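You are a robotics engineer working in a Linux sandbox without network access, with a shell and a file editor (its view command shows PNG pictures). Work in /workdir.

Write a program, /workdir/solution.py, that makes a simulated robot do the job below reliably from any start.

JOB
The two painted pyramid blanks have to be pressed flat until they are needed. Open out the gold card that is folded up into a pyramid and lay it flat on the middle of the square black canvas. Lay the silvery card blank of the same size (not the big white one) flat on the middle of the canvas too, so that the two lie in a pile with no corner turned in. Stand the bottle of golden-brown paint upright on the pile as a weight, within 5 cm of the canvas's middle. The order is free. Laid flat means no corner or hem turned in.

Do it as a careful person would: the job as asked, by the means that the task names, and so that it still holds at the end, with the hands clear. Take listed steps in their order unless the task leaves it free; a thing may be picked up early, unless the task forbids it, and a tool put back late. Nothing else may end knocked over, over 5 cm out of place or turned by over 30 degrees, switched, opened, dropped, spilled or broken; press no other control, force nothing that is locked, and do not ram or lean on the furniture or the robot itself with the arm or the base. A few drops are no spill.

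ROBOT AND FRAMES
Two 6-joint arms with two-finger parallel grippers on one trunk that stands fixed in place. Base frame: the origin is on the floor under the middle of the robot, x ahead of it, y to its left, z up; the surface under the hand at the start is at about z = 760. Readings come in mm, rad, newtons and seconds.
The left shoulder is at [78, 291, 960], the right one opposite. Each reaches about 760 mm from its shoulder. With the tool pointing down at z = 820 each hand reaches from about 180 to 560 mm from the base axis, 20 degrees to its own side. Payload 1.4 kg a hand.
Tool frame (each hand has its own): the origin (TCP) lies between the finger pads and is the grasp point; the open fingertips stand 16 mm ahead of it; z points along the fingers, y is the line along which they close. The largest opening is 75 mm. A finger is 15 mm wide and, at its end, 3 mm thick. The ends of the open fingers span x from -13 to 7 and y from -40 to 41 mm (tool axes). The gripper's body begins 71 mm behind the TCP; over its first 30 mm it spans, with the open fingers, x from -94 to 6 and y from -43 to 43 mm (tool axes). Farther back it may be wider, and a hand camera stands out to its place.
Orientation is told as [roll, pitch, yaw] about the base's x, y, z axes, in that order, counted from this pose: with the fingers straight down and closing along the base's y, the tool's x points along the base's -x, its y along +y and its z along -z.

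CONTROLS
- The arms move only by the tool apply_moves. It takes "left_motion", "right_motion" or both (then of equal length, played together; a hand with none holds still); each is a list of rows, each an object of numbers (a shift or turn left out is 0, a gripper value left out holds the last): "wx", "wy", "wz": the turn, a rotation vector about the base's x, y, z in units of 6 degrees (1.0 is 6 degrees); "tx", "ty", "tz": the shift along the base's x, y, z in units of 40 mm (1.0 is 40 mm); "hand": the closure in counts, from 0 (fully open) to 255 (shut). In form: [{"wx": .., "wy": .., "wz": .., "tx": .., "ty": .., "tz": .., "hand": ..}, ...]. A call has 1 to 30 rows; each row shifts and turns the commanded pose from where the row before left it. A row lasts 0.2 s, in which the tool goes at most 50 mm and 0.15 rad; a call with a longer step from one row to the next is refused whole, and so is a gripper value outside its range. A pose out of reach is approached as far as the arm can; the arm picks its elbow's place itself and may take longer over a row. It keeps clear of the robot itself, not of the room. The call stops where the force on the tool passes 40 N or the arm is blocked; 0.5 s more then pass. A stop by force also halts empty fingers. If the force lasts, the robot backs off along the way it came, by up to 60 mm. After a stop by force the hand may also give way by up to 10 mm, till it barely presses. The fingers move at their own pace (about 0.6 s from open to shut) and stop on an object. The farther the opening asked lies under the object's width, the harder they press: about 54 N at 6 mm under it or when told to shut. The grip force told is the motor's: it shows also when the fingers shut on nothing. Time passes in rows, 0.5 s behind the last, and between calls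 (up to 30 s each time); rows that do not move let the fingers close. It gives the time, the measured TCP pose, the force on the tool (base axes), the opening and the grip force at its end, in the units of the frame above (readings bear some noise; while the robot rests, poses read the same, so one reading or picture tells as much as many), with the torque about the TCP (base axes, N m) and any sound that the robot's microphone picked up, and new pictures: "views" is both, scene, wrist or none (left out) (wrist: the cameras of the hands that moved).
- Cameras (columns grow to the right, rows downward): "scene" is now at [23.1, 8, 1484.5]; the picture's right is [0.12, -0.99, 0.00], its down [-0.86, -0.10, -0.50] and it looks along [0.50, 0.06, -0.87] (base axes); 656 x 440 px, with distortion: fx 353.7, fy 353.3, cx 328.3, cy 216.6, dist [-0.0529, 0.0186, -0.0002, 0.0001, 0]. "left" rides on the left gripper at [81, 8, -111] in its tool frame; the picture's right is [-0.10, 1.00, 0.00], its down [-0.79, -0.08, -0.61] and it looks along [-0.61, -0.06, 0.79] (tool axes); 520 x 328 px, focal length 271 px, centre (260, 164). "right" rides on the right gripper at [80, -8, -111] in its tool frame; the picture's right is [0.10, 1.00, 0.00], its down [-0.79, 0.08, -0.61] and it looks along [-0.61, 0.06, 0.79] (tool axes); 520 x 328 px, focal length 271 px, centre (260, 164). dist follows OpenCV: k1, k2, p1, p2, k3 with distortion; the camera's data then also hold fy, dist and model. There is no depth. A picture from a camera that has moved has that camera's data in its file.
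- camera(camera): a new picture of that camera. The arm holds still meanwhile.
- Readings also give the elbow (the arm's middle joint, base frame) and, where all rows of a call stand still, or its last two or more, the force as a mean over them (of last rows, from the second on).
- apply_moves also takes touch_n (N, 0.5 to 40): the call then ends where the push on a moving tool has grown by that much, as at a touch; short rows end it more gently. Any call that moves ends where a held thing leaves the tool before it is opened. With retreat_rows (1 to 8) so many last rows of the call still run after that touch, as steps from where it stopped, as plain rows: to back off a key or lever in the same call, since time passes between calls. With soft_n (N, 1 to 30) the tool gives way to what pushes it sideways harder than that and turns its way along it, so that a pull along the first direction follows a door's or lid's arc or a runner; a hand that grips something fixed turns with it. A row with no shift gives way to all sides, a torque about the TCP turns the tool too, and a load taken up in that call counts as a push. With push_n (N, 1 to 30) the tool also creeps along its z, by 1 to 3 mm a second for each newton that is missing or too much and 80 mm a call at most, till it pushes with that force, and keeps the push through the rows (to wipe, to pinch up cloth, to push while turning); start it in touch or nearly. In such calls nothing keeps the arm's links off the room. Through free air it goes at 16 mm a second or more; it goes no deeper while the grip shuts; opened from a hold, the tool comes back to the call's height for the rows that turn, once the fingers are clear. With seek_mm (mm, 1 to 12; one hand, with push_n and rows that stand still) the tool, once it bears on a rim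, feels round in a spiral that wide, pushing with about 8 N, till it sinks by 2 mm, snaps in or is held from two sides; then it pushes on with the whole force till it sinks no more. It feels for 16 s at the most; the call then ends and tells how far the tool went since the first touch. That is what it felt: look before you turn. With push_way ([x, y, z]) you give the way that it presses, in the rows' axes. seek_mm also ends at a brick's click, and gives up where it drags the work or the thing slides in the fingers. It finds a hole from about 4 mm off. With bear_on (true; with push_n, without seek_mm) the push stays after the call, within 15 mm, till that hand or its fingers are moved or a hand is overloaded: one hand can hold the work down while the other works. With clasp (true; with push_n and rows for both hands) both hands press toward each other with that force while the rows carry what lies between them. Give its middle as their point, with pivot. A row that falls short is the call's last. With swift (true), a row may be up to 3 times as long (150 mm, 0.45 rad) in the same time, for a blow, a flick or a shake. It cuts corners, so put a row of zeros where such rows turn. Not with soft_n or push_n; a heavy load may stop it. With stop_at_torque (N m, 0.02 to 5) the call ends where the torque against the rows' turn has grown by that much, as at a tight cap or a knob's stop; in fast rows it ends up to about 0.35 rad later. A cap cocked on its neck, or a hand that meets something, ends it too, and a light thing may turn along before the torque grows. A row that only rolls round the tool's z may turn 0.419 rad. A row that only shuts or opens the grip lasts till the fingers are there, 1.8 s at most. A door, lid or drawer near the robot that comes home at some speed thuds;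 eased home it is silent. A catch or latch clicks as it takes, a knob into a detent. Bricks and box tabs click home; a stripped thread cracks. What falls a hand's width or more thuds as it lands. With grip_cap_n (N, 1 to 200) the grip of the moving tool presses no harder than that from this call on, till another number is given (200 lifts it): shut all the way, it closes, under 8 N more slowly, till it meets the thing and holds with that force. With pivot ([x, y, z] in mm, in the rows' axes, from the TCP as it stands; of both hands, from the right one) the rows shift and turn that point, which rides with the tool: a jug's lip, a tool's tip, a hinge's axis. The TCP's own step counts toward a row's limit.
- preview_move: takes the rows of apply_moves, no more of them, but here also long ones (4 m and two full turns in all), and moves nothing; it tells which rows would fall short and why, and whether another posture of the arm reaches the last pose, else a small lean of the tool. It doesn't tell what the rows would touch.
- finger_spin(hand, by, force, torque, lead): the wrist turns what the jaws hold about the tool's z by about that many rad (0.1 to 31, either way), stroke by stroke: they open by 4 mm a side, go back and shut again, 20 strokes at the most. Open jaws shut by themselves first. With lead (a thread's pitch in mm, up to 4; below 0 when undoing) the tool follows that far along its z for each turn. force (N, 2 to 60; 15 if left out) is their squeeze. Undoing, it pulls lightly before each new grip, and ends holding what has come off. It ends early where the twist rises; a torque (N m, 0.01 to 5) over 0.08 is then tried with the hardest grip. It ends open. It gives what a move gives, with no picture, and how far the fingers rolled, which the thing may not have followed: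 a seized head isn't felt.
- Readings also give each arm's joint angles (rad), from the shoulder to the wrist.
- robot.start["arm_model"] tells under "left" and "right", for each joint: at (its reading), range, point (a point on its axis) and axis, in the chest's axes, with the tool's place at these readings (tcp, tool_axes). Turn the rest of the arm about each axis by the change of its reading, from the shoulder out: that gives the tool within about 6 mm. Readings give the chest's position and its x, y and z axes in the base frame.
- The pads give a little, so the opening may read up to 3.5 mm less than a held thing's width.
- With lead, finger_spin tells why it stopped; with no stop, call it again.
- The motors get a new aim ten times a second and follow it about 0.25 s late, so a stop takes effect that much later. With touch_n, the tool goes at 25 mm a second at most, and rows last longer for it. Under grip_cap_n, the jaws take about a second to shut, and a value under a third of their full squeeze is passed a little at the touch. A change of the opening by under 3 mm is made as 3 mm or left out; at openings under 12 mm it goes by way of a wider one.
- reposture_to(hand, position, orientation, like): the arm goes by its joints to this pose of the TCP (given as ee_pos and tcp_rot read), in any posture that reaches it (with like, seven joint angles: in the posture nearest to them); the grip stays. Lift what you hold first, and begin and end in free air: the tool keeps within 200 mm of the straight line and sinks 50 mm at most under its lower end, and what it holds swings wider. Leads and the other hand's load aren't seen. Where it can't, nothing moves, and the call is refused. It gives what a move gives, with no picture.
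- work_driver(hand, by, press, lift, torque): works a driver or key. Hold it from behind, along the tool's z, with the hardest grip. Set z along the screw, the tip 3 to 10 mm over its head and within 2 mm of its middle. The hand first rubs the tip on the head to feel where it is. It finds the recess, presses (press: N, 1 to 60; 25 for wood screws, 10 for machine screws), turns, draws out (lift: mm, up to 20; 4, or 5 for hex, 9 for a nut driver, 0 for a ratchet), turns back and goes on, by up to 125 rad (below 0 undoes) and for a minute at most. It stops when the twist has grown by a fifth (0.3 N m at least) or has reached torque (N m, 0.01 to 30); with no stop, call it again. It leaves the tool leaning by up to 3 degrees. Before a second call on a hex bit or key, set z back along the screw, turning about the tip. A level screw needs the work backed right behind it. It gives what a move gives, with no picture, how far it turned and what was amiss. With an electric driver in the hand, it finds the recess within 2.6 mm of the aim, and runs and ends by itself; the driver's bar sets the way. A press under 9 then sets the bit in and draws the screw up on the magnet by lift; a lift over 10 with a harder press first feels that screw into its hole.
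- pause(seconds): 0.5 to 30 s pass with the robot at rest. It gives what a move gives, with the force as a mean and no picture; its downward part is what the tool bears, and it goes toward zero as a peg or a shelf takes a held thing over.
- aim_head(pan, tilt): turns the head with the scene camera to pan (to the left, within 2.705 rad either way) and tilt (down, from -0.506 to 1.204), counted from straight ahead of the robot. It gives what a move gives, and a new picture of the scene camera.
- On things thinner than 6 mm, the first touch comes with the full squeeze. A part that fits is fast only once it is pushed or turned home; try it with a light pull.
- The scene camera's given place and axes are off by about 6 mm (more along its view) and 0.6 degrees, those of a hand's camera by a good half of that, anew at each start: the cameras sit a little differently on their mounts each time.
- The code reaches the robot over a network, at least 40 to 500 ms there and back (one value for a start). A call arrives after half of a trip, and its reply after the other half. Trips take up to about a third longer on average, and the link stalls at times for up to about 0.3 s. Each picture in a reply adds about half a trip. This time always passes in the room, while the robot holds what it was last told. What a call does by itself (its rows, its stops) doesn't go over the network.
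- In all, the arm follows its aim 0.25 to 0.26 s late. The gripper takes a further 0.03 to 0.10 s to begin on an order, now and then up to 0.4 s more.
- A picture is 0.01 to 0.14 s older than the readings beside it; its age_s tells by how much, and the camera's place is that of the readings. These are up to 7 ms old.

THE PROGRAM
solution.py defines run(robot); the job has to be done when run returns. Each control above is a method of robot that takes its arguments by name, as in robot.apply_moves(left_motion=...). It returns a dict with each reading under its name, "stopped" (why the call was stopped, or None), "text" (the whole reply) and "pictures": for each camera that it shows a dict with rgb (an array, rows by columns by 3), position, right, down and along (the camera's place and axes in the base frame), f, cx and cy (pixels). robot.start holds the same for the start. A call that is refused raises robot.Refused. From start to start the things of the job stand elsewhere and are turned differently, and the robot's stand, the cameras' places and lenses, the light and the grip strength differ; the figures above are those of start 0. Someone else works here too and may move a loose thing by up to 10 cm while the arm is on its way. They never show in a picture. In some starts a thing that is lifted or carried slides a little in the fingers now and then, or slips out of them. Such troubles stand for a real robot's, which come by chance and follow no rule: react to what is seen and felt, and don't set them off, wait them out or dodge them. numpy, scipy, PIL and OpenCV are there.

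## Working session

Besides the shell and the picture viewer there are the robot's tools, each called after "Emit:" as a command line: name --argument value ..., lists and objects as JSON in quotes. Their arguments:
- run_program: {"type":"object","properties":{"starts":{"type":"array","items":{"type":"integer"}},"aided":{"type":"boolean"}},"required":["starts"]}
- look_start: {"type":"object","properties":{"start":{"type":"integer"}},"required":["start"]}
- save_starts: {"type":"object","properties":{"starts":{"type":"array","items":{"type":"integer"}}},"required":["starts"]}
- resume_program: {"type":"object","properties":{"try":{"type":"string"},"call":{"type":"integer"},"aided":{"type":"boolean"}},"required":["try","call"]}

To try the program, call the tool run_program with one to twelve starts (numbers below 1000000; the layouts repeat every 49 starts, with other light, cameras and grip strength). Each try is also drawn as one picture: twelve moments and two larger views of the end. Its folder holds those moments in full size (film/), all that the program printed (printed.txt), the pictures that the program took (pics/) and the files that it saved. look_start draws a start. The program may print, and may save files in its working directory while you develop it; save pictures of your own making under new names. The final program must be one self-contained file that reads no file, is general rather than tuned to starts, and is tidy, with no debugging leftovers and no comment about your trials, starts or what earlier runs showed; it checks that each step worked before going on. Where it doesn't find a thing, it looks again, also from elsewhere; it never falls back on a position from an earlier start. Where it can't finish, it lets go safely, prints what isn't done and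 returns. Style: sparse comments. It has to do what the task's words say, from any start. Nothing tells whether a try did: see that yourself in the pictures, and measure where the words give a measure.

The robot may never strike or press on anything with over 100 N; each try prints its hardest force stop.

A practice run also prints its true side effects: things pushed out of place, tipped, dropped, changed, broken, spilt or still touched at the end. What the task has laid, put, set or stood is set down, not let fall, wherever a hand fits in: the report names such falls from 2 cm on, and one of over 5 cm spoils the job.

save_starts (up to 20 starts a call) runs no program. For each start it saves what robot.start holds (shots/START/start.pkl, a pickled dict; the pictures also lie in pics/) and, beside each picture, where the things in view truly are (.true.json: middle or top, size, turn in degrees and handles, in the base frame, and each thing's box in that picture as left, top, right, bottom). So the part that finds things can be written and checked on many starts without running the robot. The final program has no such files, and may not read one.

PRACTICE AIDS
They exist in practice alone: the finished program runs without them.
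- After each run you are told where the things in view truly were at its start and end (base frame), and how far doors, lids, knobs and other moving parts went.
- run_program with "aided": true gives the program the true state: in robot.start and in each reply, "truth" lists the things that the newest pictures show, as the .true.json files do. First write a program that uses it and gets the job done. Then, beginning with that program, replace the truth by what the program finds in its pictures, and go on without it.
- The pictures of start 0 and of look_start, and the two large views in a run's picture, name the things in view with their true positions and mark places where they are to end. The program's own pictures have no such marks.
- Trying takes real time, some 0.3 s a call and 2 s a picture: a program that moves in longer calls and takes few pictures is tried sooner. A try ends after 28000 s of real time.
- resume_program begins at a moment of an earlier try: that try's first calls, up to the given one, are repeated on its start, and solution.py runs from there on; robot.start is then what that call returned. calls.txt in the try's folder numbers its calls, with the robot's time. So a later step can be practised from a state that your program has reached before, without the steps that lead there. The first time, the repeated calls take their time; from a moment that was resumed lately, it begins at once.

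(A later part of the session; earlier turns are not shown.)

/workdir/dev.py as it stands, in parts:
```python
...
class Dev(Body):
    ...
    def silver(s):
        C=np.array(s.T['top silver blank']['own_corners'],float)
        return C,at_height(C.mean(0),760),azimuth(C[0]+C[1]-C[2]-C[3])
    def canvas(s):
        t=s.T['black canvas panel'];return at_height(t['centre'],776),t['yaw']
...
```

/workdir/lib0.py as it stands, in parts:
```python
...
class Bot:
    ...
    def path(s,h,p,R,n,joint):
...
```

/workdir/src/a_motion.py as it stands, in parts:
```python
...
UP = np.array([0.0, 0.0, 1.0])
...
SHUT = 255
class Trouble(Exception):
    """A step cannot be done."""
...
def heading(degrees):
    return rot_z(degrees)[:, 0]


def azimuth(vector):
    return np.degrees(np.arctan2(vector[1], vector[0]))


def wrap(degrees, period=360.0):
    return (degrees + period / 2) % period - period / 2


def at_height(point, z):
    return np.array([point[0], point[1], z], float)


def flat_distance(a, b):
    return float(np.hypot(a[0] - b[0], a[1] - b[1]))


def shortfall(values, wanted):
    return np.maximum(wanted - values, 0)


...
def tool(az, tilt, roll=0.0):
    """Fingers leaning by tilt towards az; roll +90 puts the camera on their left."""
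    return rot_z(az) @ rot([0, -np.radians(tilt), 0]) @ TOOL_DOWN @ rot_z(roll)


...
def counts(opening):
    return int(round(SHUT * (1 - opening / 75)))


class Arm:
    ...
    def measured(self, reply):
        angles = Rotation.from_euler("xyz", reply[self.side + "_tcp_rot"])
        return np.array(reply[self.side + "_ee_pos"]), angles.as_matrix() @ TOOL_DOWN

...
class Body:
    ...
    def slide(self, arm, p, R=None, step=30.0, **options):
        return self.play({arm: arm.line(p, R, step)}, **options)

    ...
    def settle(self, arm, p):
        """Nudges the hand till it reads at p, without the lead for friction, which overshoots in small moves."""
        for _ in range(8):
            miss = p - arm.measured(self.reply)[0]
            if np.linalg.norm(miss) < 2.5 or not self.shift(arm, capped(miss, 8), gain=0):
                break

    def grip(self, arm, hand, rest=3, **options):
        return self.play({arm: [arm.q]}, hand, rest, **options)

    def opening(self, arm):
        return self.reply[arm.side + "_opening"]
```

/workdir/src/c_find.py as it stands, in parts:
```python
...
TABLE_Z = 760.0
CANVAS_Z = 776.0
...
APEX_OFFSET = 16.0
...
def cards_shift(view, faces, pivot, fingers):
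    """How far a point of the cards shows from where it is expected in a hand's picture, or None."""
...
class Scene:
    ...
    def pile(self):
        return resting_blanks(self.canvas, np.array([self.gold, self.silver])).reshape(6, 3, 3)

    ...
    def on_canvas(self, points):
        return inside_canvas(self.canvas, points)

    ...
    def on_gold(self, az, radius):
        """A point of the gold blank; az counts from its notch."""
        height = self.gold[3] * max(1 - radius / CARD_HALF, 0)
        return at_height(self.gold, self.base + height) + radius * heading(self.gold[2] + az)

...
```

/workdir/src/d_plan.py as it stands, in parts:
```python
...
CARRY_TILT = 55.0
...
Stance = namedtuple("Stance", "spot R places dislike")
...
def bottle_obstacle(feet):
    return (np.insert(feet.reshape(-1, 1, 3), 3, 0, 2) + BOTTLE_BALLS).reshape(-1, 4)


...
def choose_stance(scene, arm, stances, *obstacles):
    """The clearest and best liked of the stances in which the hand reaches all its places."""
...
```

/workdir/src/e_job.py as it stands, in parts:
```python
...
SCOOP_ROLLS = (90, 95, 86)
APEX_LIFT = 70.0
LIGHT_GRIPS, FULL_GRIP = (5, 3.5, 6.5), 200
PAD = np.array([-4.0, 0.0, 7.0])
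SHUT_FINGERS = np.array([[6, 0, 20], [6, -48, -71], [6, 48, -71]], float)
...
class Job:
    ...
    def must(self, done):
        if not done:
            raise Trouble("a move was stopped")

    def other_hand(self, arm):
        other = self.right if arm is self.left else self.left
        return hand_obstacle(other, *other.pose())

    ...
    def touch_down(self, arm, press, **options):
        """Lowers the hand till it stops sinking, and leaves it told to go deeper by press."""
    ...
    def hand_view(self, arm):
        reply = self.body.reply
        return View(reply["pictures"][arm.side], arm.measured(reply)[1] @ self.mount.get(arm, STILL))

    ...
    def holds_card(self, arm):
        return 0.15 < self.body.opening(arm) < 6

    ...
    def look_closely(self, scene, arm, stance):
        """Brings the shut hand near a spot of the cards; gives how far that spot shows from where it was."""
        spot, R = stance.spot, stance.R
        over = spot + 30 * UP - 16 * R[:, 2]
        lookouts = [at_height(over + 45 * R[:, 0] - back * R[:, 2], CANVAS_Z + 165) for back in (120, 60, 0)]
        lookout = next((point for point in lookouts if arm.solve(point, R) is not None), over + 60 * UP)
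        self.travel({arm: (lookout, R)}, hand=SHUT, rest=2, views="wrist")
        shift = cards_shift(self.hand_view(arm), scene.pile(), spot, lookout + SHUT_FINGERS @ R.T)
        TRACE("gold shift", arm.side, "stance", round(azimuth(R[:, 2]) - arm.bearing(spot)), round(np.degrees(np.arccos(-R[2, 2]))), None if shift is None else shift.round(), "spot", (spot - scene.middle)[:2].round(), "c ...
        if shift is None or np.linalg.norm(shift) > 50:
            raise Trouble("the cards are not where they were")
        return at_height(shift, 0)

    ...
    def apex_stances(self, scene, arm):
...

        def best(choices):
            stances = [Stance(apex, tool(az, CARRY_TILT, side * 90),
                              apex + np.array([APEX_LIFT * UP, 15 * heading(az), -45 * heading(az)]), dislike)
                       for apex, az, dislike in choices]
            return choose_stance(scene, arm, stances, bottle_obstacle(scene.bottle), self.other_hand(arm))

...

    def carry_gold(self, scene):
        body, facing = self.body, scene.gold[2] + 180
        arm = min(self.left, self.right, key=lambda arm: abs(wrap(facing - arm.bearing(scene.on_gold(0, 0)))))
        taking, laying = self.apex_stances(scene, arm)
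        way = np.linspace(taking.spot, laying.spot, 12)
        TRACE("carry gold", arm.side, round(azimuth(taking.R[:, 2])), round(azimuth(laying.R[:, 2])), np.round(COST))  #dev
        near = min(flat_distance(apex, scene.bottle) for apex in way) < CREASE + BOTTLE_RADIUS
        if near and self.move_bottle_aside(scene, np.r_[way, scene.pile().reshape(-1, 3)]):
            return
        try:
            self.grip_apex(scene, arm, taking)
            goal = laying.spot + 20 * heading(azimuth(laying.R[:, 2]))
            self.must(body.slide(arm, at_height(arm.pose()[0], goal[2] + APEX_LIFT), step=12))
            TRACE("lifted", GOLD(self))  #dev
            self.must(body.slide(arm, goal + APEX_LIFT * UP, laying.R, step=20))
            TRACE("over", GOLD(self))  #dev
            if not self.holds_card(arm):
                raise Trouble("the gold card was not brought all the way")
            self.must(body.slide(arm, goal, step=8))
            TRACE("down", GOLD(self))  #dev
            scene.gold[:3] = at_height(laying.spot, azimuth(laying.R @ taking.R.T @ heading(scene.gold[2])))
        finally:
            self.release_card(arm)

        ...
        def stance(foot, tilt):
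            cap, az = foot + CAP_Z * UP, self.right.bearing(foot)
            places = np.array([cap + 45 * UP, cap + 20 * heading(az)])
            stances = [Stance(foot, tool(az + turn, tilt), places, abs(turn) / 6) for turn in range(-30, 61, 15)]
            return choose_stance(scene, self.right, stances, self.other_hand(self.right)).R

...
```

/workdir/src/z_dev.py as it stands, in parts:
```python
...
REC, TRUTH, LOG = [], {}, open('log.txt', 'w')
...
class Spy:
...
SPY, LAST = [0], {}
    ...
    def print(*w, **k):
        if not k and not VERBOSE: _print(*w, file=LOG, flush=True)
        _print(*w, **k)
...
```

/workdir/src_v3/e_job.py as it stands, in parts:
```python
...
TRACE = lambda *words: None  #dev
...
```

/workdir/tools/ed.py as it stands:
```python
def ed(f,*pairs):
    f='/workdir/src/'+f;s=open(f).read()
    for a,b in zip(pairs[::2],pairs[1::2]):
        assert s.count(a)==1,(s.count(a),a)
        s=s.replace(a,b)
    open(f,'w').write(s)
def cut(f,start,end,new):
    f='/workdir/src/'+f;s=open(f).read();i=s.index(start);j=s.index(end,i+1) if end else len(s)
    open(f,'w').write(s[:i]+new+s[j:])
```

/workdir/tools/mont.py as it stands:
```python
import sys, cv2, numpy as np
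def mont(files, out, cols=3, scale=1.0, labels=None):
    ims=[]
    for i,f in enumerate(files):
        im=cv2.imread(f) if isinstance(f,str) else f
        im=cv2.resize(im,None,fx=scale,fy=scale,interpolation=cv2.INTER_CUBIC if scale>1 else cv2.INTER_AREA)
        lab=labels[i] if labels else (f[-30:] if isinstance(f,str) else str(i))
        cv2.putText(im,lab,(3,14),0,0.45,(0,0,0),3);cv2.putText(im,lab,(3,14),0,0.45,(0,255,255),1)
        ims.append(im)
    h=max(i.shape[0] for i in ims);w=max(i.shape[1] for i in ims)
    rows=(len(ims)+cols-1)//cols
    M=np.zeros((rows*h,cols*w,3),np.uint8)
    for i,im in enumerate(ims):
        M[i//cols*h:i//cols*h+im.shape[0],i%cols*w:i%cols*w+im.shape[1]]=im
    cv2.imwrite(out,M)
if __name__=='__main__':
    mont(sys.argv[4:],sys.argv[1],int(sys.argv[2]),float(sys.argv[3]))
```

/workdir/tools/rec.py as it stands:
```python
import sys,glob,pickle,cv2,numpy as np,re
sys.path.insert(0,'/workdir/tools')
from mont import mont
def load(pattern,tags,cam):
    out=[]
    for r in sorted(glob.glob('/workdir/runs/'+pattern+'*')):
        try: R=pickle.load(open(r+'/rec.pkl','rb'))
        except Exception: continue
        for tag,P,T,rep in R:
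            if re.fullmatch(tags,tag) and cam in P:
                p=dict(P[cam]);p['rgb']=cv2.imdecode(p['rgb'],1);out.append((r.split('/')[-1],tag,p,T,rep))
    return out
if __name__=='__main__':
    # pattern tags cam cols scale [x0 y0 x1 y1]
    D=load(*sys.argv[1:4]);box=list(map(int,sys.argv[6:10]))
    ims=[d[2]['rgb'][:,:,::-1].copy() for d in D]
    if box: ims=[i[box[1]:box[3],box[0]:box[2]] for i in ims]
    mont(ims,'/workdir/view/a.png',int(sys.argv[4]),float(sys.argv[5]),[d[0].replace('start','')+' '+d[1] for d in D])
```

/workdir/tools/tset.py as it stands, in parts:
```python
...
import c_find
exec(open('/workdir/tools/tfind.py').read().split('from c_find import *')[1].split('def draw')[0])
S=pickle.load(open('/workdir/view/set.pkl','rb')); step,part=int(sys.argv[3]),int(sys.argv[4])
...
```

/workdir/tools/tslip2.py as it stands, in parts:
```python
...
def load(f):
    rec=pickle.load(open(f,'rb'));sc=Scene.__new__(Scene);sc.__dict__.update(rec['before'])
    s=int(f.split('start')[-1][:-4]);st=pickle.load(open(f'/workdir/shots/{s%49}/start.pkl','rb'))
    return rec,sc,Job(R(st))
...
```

View /workdir/view/a.png

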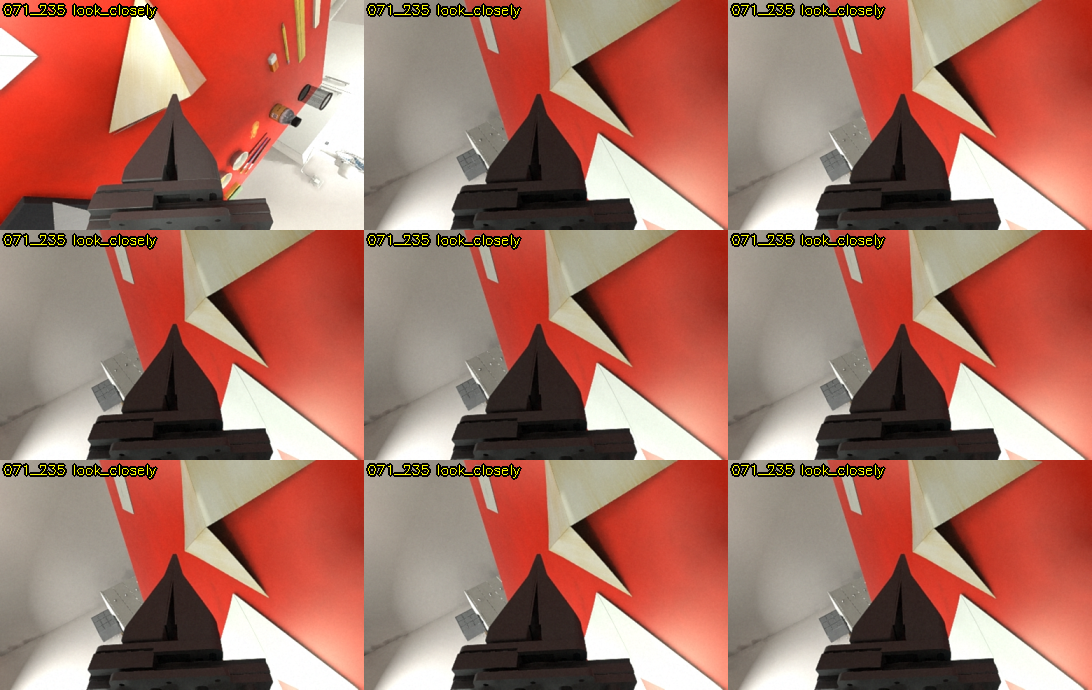

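```bash
cd /workdir && cat > /tmp/ed3.py <<'EOF'
import sys; sys.path.insert(0,'/workdir/tools')
from ed import ed, cut
ed('e_job.py','''        shift = cards_shift(self.hand_view(arm), scene.pile(), spot, lookout + SHUT_FINGERS @ R.T)
''','''        faces = np.array([face for face in scene.pile() if flat_distance(face[0], spot) < 180])
        shift = cards_shift(self.hand_view(arm), faces, spot, lookout + SHUT_FINGERS @ R.T)
''')
EOF
python /tmp/ed3.py; cat > /tmp/e11.py <<'EOF'
# resume with the cards apart: no earlier scene, so seed the silver card's search from the truth
_fs = find_silver
def find_silver(view, canvas, hidden, gold, last=None):
    if last is None and 'top silver blank' in TRUTH:
        C = np.array(TRUTH['top silver blank']['own_corners'], float)
        last = np.r_[C.mean(0)[:2], azimuth(C[0] + C[1] - C[2] - C[3]), 0]
    return _fs(view, canvas, hidden, gold, last)
EOF
python tools/exp.py /tmp/e11.py; sed -n 60,68p runs/071_start235/calls.txt; head -3 runs/071_start235/calls.txt
```

```text
60 135.9 s apply_moves
61 137.1 s apply_moves
62 144.0 s apply_moves
63 145.7 s apply_moves
64 147.0 s aim_head
65 147.6 s camera
66 154.6 s apply_moves
67 156.9 s apply_moves
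68 158.7 s apply_moves
1 3.7 s apply_moves
2 5.1 s aim_head
3 5.7 s camera
```

Emit:
resume_program --try "070_start235" --call 50 --aided true

```text
start 235: the program ran to its end; ended at 561 s after 216 calls; force stops 0; side effects: none; picture: runs/072_start235/film.png
truly, at the start (base frame, mm): folded gold pyramid middle [676.0, 92.0, 792.0], its own corners [[553.0, 100.0, 767.0], [553.0, 91.0, 767.0], [739.0, -18.0, 762.0], [745.0, 198.0, 762.0]], 73% lying open; middle of the canvas top [275.0, 16.0, 775.0], turned 180.0 degrees; top silver blank middle [622.0, 89.0, 764.0], its own corners [[724.0, -49.0, 764.0], [778.0, 160.0, 761.0], [565.0, 214.0, 767.0], [508.0, 9.0, 766.0]], 100% lying open; gold paint bottle middle [449.0, -318.0, 807.0], turned -121.0 degrees; black canvas panel middle [275.0, 16.0, 768.0], turned 180.0 degrees; gold paint cap middle [449.0, -318.0, 849.0], turned -121.0 degrees; dial middle [240.0, -520.0, 808.0], turned to 0.0 degrees (shut 0.0, open 355.0); kitchen timer middle [240.0, -520.0, 777.0], turned 100.0 degrees; dish of gold paint middle [540.0, -430.0, 774.0], turned 90.0 degrees
truly, at the end (base frame, mm): folded gold pyramid middle [276.0, 6.0, 777.0], its own corners [[383.0, 135.0, 777.0], [168.0, 135.0, 777.0], [168.0, -81.0, 781.0], [384.0, -80.0, 780.0]], 100% lying open; middle of the canvas top [275.0, 16.0, 775.0], turned 179.0 degrees; top silver blank middle [241.0, 2.0, 777.0], its own corners [[377.0, 106.0, 777.0], [167.0, 157.0, 777.0], [117.0, -57.0, 780.0], [323.0, -112.0, 778.0]], 100% lying open; gold paint bottle middle [287.0, 11.0, 824.0], turned -102.0 degrees; dial middle [240.0, -520.0, 808.0], turned to 0.0 degrees (shut 0.0, open 355.0); small spray bottle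 trigger middle [271.0, -699.0, 940.0], turned to -0.0 degrees (shut 0.0, open 20.0); kitchen timer middle [240.0, -520.0, 777.0], turned 100.0 degrees; small spray bottle middle [260.0, -670.0, 872.0], turned 110.0 degrees; brush rinsing jar middle [400.0, -550.0, 807.0], turned 90.0 degrees; big white pyramid blank middle [514.0, 386.0, 761.0], its own corners [[375.0, 544.0, 762.0], [311.0, 284.0, 761.0], [606.0, 236.0, 764.0], [648.0, 495.0, 765.0]], 100% lying open; dish of gold paint middle [540.0, -430.0, 774.0], turned 90.0 degrees; dish of white glue middle [465.0, 675.0, 774.0], turned 90.0 degrees; sponge middle [500.0, -660.0, 775.0]
truly, parts that move: dial turns from 0 (shut) to 355 (open) degrees: 0 at the start, 0 to 0 on the way, 0 at the end; small spray bottle trigger turns from 0 (shut) to 20 (open) degrees: -0 at the start, -0 to -0 on the way, -0 at the end
Trouble: a move was stopped
Trouble: a move was stopped
Trouble: the bottle was not brought all the way
Not done: the silver card is not on the canvas's middle
```

```bash
cd /workdir && cut -c1-200 runs/072_start235/log.txt | head -50; python tools/rec.py 072_start235 'grip_apex|GOLD' left 3 0.7; cp view/a.png view/b.png;  python tools/rec.py 072_start235 'GOLD' scene 3 1.5 200 90 450 330
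```

```text
[3] LOOK can [274.   9.  89.] sil [12, 13, 77, 0] gold [406, 82, 177, 88] bot [182, -335, 760] [0.63 0.86 0.9  0.86]
    TRUE 
gold shift left stance -20 40 [ -1. -10.   3.] spot [424.  81.] cost [4. 4.] 0.62
touch left tip z 775 lag 1 held 7 now -0.1
[15] LOOK can [274.   9.  89.] sil [12, 13, 77, 0] gold [371, 87, 175, 36] bot [182, -335, 760] [0.63 0.86 0.93 0.86]
    TRUE can [275  16] sil [12 14] c9 az 77 top 20 open 1.0 gold [369  85] c395 az 175 top 36 open 1.0 w [514 386] bot [ 174 -334] z 0.0 tilt 0
carry gold left -5 -115 [13. 13.]
gold shift left stance 15 55 [16.  2.  8.] spot [371.  87.] cost [13. 13.] 0.74
touch left tip z 789 lag -4 held 7 now 0.1
apex level 798 clear 811 at 812
grip 0.6
lifted corner z [ 38. 140.  40.   0.] top 140.0 hands 120 285 open 0.6 15.5
over corner z [ 76. 198.  51.  30.] top 198.0 hands 121 285 open 0.6 15.5
down corner z [16. 71. 87. 20.] top 87.0 hands 52 285 open 0.6 15.5
[43] LOOK can [274.   9.  90.] sil [-19, -28, 65, 0] gold [10, -18, 85, 11] bot [182, -335, 760] [0.56 0.86 0.71 0.51]
    TRUE can [275  16] sil [-22 -22] c54 az 67 top 20 open 1.0 gold [  5 -21] c42 az 83 top 36 open 1.0 w [514 386] bot [ 174 -334] z 0.0 tilt 0
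gold shift left stance -65 30 [  1. -30.  -2.] spot [  6. -58.] cost [2. 2.] 0.55
touch left tip z 785 lag -1 held 9 now 0.6
slid [ 9. 38.  0.] [11. 35. -1.]
[56] LOOK can [273.   9.  90.] sil [-29, -1, 78, 0] gold [8, 12, 93, 15] bot [182, -335, 760] [0.67 0.86 0.7  0.5 ]
    TRUE can [275  16] sil [-24   4] c34 az 75 top 20 open 1.0 gold [ 4 10] c12 az 91 top 34 open 1.0 w [514 386] bot [ 174 -334] z 0.0 tilt 0
gold shift left stance -65 40 [  4. -19.   3.] spot [ 81. -11.] cost [50. 17.] 0.51
touch left tip z 783 lag -1 held 8 now 0.2
mount [-1.8  3.2 -0.2]
bottle tilt 30 miss [-9.  9. 65.] 0.79
bottle tilt 30 miss [ 3.  1. 35.] 0.78
bottle tilt 30 miss [ 5. -0. 24.] 0.79
bottle tilt 30 miss [-0. -1.  0.] 0.78
cap 35.7
bottle over 35.7 sag 6 9 true z 31.0 tilt 2 at [ -1. -13.]
touch right tip z 871 lag -9 held 12 now 0.4
[91] LOOK can [273.   9.  90.] sil [-25, -2, 76, 0] gold [9, 12, 91, 2] bot [8, -4, 778] [0.67 0.73 0.73 0.65 0.49]
    TRUE can [275  16] sil [-23   5] c34 az 75 top 20 open 1.0 gold [ 5 10] c13 az 90 top 21 open 1.0 w [514 386] bot [ 6 -4] z 17.0 tilt 0
aside to [525. -15. 760.]
bottle tilt 30 miss [-23.  21.  64.] 0.73
bottle tilt 30 miss [ 3.  6. 40.] 0.72
bottle tilt 30 miss [ 1.  0. 27.] 0.73
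bottle tilt 30 miss [ 2. -1.  1.] 0.75
cap 36.1
bottle over 36.1 sag 4 10 true z 11.0 tilt 1 at [235. -24.]
touch right tip z 856 lag -14 held 6 now 0.0
[113] LOOK can [273.   9.  90.] sil [-34, 0, 78, 0] gold [9, 12, 91, 0] bot [248, -17, 760] [0.67 0.84 0.71 0.49]
    TRUE can [275  16] sil [-23   5] c35 az 75 top 20 open 1.0 gold [ 4 10] c13 az 90 top 28 open 1.0 w [514 386] bot [245 -19] z 0.0 tilt 0
gold shift left stance -65 58 [  8. -25.  -2.] spot [ 81. -13.] cost [466. 117.] 0.49
touch left tip z 783 lag 0 held 8 now -0.1
bottle tilt 30 miss [-15.   2.  67.] 0.82
bottle tilt 30 miss [-2.  2. 42.] 0.81
bottle tilt 30 miss [-1.  1. 25.] 0.8
  STOP call 129 None ['right hand out of reach, approached as far as the arm can: row 3 (row 3: the arm would meet the other arm; short by 7.0 mm and 0.017 rad)']
Trouble: a move was stopped
```

View /workdir/view/a.png

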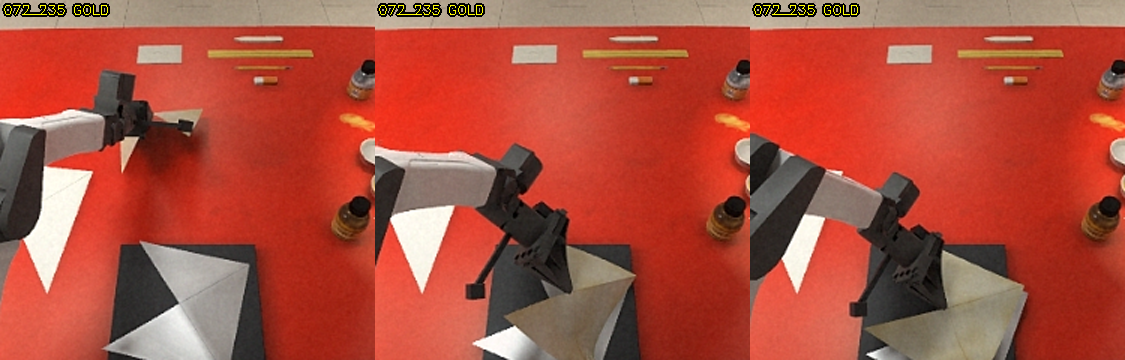

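View /workdir/view/b.png

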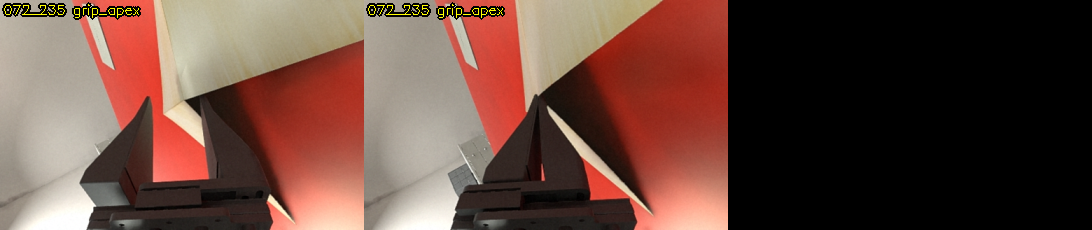

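```bash
cd /workdir; cat > /tmp/bite.py <<'EOF'
from replay import *
from scipy.optimize import least_squares
import sys
for tag,P,T,rep in pickle.load(open(f'runs/{sys.argv[1]}/rec.pkl','rb')):
    if tag not in('grip_apex','look_closely','GOLD') : continue
    t=T['folded gold pyramid'];C=np.array(t['own_corners'],float)
    side=sys.argv[2]; p=np.array(rep[side+'_ee_pos'])
    r=least_squares(lambda a:np.linalg.norm(C-a,axis=1)-152.7,np.r_[C.mean(0)[:2],t['top_z']+1]).x
    print(tag,list(P),'apex',r,'tcp',p,'rot',np.degrees(rep[side+'_tcp_rot']),'corners',C[:,:2].ravel())
    if tag=='GOLD': break
EOF
PYTHONPATH=$PYTHONPATH:tools python /tmp/bite.py 072_start235 left; ls view/cache | wc -l; ls -la /tmp/old?.pkl /tmp/new?.pkl; cat /tmp/t0.log /tmp/t1.log
```

```text
look_closely ['left'] apex [680.6  91.7 850.7] tcp [652.6 177.  939.1] rot [  39.7   -0.5 -128.1] corners [553. 100. 553.  91. 739. -18. 745. 198.]
look_closely ['left'] apex [643.8 100.6 797.1] tcp [528.6  56.  940.5] rot [-54.7   0.2  85.9] corners [541. 207. 522.  16. 736. -16. 756. 199.]
grip_apex ['left'] apex [694.8  99.  801.4] tcp [680.9  93.8 827.1] rot [-55.2   0.2  85.6] corners [597. 209. 568.  25. 778. -23. 811. 190.]
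grip_apex ['left'] apex [702.6  99.3 804.9] tcp [681.3  94.  829. ] rot [-54.9   0.2  85.6] corners [603. 206. 585.  10. 782. -24. 818. 188.]
GOLD ['scene'] apex [701.9  99.2 853.4] tcp [680.7  94.6 879.5] rot [-54.6   0.2  85.6] corners [573. 160. 587.  11. 775. -24. 783. 188.]
952
-rw-r--r-- 1 agent agent 191060 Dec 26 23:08 /tmp/old0.pkl
-rw-r--r-- 1 agent agent 203304 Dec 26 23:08 /tmp/old1.pkl
ls: cannot access '/tmp/new?.pkl': No such file or directory
```

```bash
cd /workdir && cat > /tmp/ed4.py <<'EOF'
import sys; sys.path.insert(0,'/workdir/tools')
from ed import ed, cut
ed('e_job.py','''        lookouts = [at_height(over + 45 * R[:, 0] - back * R[:, 2], CANVAS_Z + 165) for back in (120, 60, 0)]
''','''        backs = (120, 60, 0) if R[2, 2] < -0.7 else (0, 60)
        lookouts = [at_height(over + 45 * R[:, 0] - back * R[:, 2], CANVAS_Z + 165) for back in backs]
''')
cut('e_job.py','        def best(choices):','    def carry_gold(','''        def best(tilt, choices):
            stances = [Stance(apex, tool(az, tilt, side * 90),
                              apex + np.array([APEX_LIFT * UP, APEX_BITE * heading(az), -35 * heading(az)]), dislike)
                       for apex, az, dislike in choices]
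            return choose_stance(scene, arm, stances, bottle_obstacle(scene.bottle), self.other_hand(arm))

        def dislike(turn):
            """Little turning is best, square to the canvas, with the silver blank showing in the notch."""
            notch = scene.gold[2] + turn
            askew, apart = wrap(notch - scene.canvas[2], 90), wrap(notch - scene.silver[2])
            return abs(turn) / 15 + abs(askew) / 5 + shortfall(abs(apart), 45) / 3

        taking = best(CARRY_TILT, [(scene.on_gold(0, 0), facing + skew, abs(skew)) for skew in range(-30, 31, 10)])
        az = azimuth(taking.R[:, 2])
        return taking, best(LAYING_TILT, [(scene.middle + 42 * UP - APEX_OFFSET * heading(facing + turn), az + turn,
                                           dislike(turn)) for turn in range(-130, 131, 10)])

    def grip_apex(self, scene, arm, stance):
        """Feels for the ground in the notch, and from there slips the lower finger under the apex."""
        body, ahead = self.body, heading(azimuth(stance.R[:, 2]))
        lane = stance.spot + self.look_closely(scene, arm, stance) + np.outer(np.linspace(-35, APEX_BITE, 6), ahead)
        step_up = scene.on_canvas(lane[0]) < 10 and scene.on_canvas(lane[-1]) > -10
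        self.must(body.slide(arm, at_height(lane[0], CANVAS_Z + 110), hand=counts(40)))
        self.must(body.slide(arm, at_height(lane[0], CANVAS_Z + 55), step=10))
        level = self.touch_down(arm, 2)
        lane[:, 2] = level + max(scene.gold[3] - 32, 5) + step_up * (CANVAS_Z - TABLE_Z)
        for point in lane:
            body.settle(arm, point)
            TRACE("lane", (arm.measured(body.reply)[0] - point).round(), SPY[0])  #dev
        body.grip(arm, counts(40), rest=1, views="wrist")  #dev
        body.shift(arm, 2 * UP, hand=SHUT, rest=4)
        TRACE("grip", body.opening(arm))  #dev
        if not self.holds_card(arm):
            raise Trouble("the gold card's apex was missed")

''')
ed('e_job.py','APEX_LIFT = 70.0\n','APEX_BITE, APEX_LIFT, LAYING_TILT = 25.0, 60.0, 68.0\n',
'goal = laying.spot + 20 * heading','goal = laying.spot + (APEX_BITE - 13) * heading')
EOF
python /tmp/ed4.py; python tools/exp.py /tmp/e11.py; sed -n 61,66p runs/072_start235/calls.txt
```

```text
61 137.0 s apply_moves
62 143.9 s apply_moves
63 145.6 s apply_moves
64 146.9 s aim_head
65 147.5 s camera
66 154.5 s apply_moves
```

Emit:
resume_program --try "072_start235" --call 64 --aided true

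```text
start 235: the program ran to its end; ended at 285 s after 78 calls; force stops 0; side effects: none; picture: runs/073_start235/film.png
truly, at the start (base frame, mm): folded gold pyramid middle [676.0, 92.0, 792.0], its own corners [[553.0, 100.0, 767.0], [553.0, 91.0, 767.0], [739.0, -18.0, 762.0], [745.0, 198.0, 762.0]], 73% lying open; middle of the canvas top [275.0, 16.0, 775.0], turned 180.0 degrees; top silver blank middle [622.0, 89.0, 764.0], its own corners [[724.0, -49.0, 764.0], [778.0, 160.0, 761.0], [565.0, 214.0, 767.0], [508.0, 9.0, 766.0]], 100% lying open; gold paint bottle middle [449.0, -318.0, 807.0], turned -121.0 degrees; black canvas panel middle [275.0, 16.0, 768.0], turned 180.0 degrees; gold paint cap middle [449.0, -318.0, 849.0], turned -121.0 degrees; dial middle [240.0, -520.0, 808.0], turned to 0.0 degrees (shut 0.0, open 355.0); kitchen timer middle [240.0, -520.0, 777.0], turned 100.0 degrees; dish of gold paint middle [540.0, -430.0, 774.0], turned 90.0 degrees
truly, at the end (base frame, mm): folded gold pyramid middle [311.0, 184.0, 774.0], its own corners [[476.0, 216.0, 771.0], [309.0, 351.0, 760.0], [173.0, 185.0, 775.0], [340.0, 49.0, 781.0]], 100% lying open; middle of the canvas top [275.0, 16.0, 775.0], turned 180.0 degrees; top silver blank middle [280.0, 9.0, 777.0], its own corners [[416.0, 113.0, 777.0], [205.0, 163.0, 777.0], [156.0, -51.0, 779.0], [363.0, -104.0, 779.0]], 100% lying open; gold paint bottle middle [449.0, -318.0, 807.0], turned -121.0 degrees; dial middle [240.0, -520.0, 808.0], turned to 0.0 degrees (shut 0.0, open 355.0); kitchen timer middle [240.0, -520.0, 777.0], turned 100.0 degrees; small spray bottle middle [260.0, -670.0, 872.0], turned 110.0 degrees; brush rinsing jar middle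 [400.0, -550.0, 807.0], turned 90.0 degrees; gold paint cap middle [449.0, -318.0, 849.0], turned -121.0 degrees; dish of gold paint middle [540.0, -430.0, 774.0], turned 90.0 degrees; big white pyramid blank middle [513.0, 386.0, 761.0], its own corners [[376.0, 545.0, 762.0], [310.0, 285.0, 761.0], [604.0, 236.0, 764.0], [648.0, 495.0, 765.0]], 100% lying open; dish of white glue middle [465.0, 675.0, 774.0], turned 90.0 degrees; sponge middle [500.0, -660.0, 775.0]
truly, parts that move: dial turns from 0 (shut) to 355 (open) degrees: 0 at the start, 0 to 0 on the way, 0 at the end
Trouble: a place is out of reach
Trouble: a place is out of reach
Trouble: a place is out of reach
Trouble: a place is out of reach
Trouble: a place is out of reach
Trouble: a place is out of reach
Trouble: a place is out of reach
Trouble: a place is out of reach
Not done: the gold card is not on the canvas's middle; the bottle does not stand on the canvas's middle
```

```bash
cd /workdir && cut -c1-200 runs/073_start235/log.txt | grep -v "bottle tilt" | head -40; PYTHONPATH=$PYTHONPATH:tools python /tmp/bite.py 073_start235 left
```

```text
[3] LOOK can [274.   9.  89.] sil [12, 12, 77, 0] gold [370, 86, 175, 37] bot [181, -336, 760] [0.63 0.86 0.93 0.86]
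    TRUE 
carry gold left -5 -125 [22. 22.]
gold shift left stance 15 55 [14.  6.  5.] spot [370.  86.] cost [22. 22.] 0.61
touch left tip z 789 lag -4 held 7 now 0.4
lane [-0. -0. -2.] 15
lane [-1.  0. -0.] 17
lane [ 1. -0.  1.] 19
lane [-0.  0.  0.] 21
lane [ 0. -0. -1.] 23
lane [-1. -0. -1.] 25
grip 1.5
lifted corner z [125. 177.  60.   8.] top 177.0 hands 117 290 open 1.5 15.5
over corner z [110. 158. 113.  42.] top 158.0 hands 118 290 open 1.5 15.5
down corner z [ 51. 100. 116.  17.] top 116.0 hands 58 290 open 1.5 15.5
[38] LOOK can [275.   8.  89.] sil [10, 13, 78, 0] gold [53, 186, 52, 4] bot [181, -335, 760] [0.5  0.86 0.87 0.79]
    TRUE can [275  16] sil [11 15] c9 az 77 top 20 open 1.0 gold [ 50 185] c172 az 51 top 21 open 1.0 w [513 386] bot [ 174 -334] z 0.0 tilt 0
carry gold left -118 -128 [13. 13.]
Trouble: a place is out of reach
[43] LOOK can [275.   8.  89.] sil [11, 13, 78, 0] gold [53, 186, 53, 6] bot [180, -334, 760] [0.5  0.86 0.87 0.79]
    TRUE can [275  16] sil [11 15] c9 az 77 top 20 open 1.0 gold [ 50 185] c172 az 51 top 21 open 1.0 w [513 386] bot [ 174 -334] z 0.0 tilt 0
carry gold left -117 -127 [13. 13.]
Trouble: a place is out of reach
[48] LOOK can [275.   8.  89.] sil [11, 13, 78, 0] gold [53, 187, 52, 0] bot [180, -334, 760] [0.5  0.86 0.87 0.79]
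    TRUE can [275  16] sil [11 15] c9 az 77 top 20 open 1.0 gold [ 50 185] c172 az 51 top 21 open 1.0 w [513 386] bot [ 174 -334] z 0.0 tilt 0
carry gold left -118 -128 [13. 13.]
Trouble: a place is out of reach
[53] LOOK can [275.   8.  89.] sil [11, 13, 78, 0] gold [53, 187, 52, 0] bot [181, -334, 760] [0.5  0.86 0.87 0.79]
    TRUE can [275  16] sil [11 15] c9 az 77 top 20 open 1.0 gold [ 50 185] c172 az 51 top 21 open 1.0 w [513 386] bot [ 174 -334] z 0.0 tilt 0
carry gold left -118 -128 [13. 13.]
Trouble: a place is out of reach
[58] LOOK can [275.   8.  89.] sil [11, 13, 78, 0] gold [53, 187, 52, 0] bot [180, -334, 760] [0.5  0.86 0.87 0.79]
    TRUE can [275  16] sil [11 15] c9 az 77 top 20 open 1.0 gold [ 50 185] c172 az 51 top 21 open 1.0 w [513 386] bot [ 174 -334] z 0.0 tilt 0
carry gold left -118 -128 [13. 13.]
Trouble: a place is out of reach
[63] LOOK can [275.   8.  89.] sil [10, 13, 78, 0] gold [53, 187, 52, 0] bot [180, -334, 760] [0.5  0.86 0.87 0.79]
    TRUE can [275  16] sil [11 15] c9 az 77 top 20 open 1.0 gold [ 50 185] c172 az 51 top 21 open 1.0 w [513 386] bot [ 174 -334] z 0.0 tilt 0
carry gold left -118 -128 [13. 13.]
Trouble: a place is out of reach
[68] LOOK can [275.   8.  89.] sil [11, 13, 78, 0] gold [53, 186, 52, 0] bot [181, -335, 760] [0.5  0.86 0.86 0.79]
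look_closely ['left'] apex [643.8 100.6 797.1] tcp [623.6  49.7 939.5] rot [-54.3   0.2  85.5] corners [541. 207. 522.  16. 736. -16. 756. 199.]
grip_apex ['left'] apex [688.6 105.8 797.2] tcp [683.3  99.1 802.4] rot [-55.2   0.5  85.5] corners [622. 238. 548.  59. 742. -33. 825. 166.]
GOLD ['scene'] apex [692.4 105.3 867.9] tcp [682.2 100.1 877. ] rot [-54.7   0.6  85.2] corners [638. 247. 566.  55. 721. -37. 795. 158.]
```

```bash
cd /workdir && ls && wc -l src/*.py && ls /tmp/*.pkl
```

```text
__pycache__
build.py
dev.py
exp1.py
lib0.py
pics
runs
shots
solution.py
src
src_v1
src_v10
src_v2
src_v3
src_v4
src_v5
src_v6
src_v7
src_v8
src_v9
src_v9pre
start0
tools
view
  237 src/a_motion.py
   98 src/b_view.py
  378 src/c_find.py
  220 src/d_plan.py
  641 src/e_job.py
   65 src/z_dev.py
 1639 total
/tmp/new1.pkl
/tmp/old0.pkl
/tmp/old1.pkl
```

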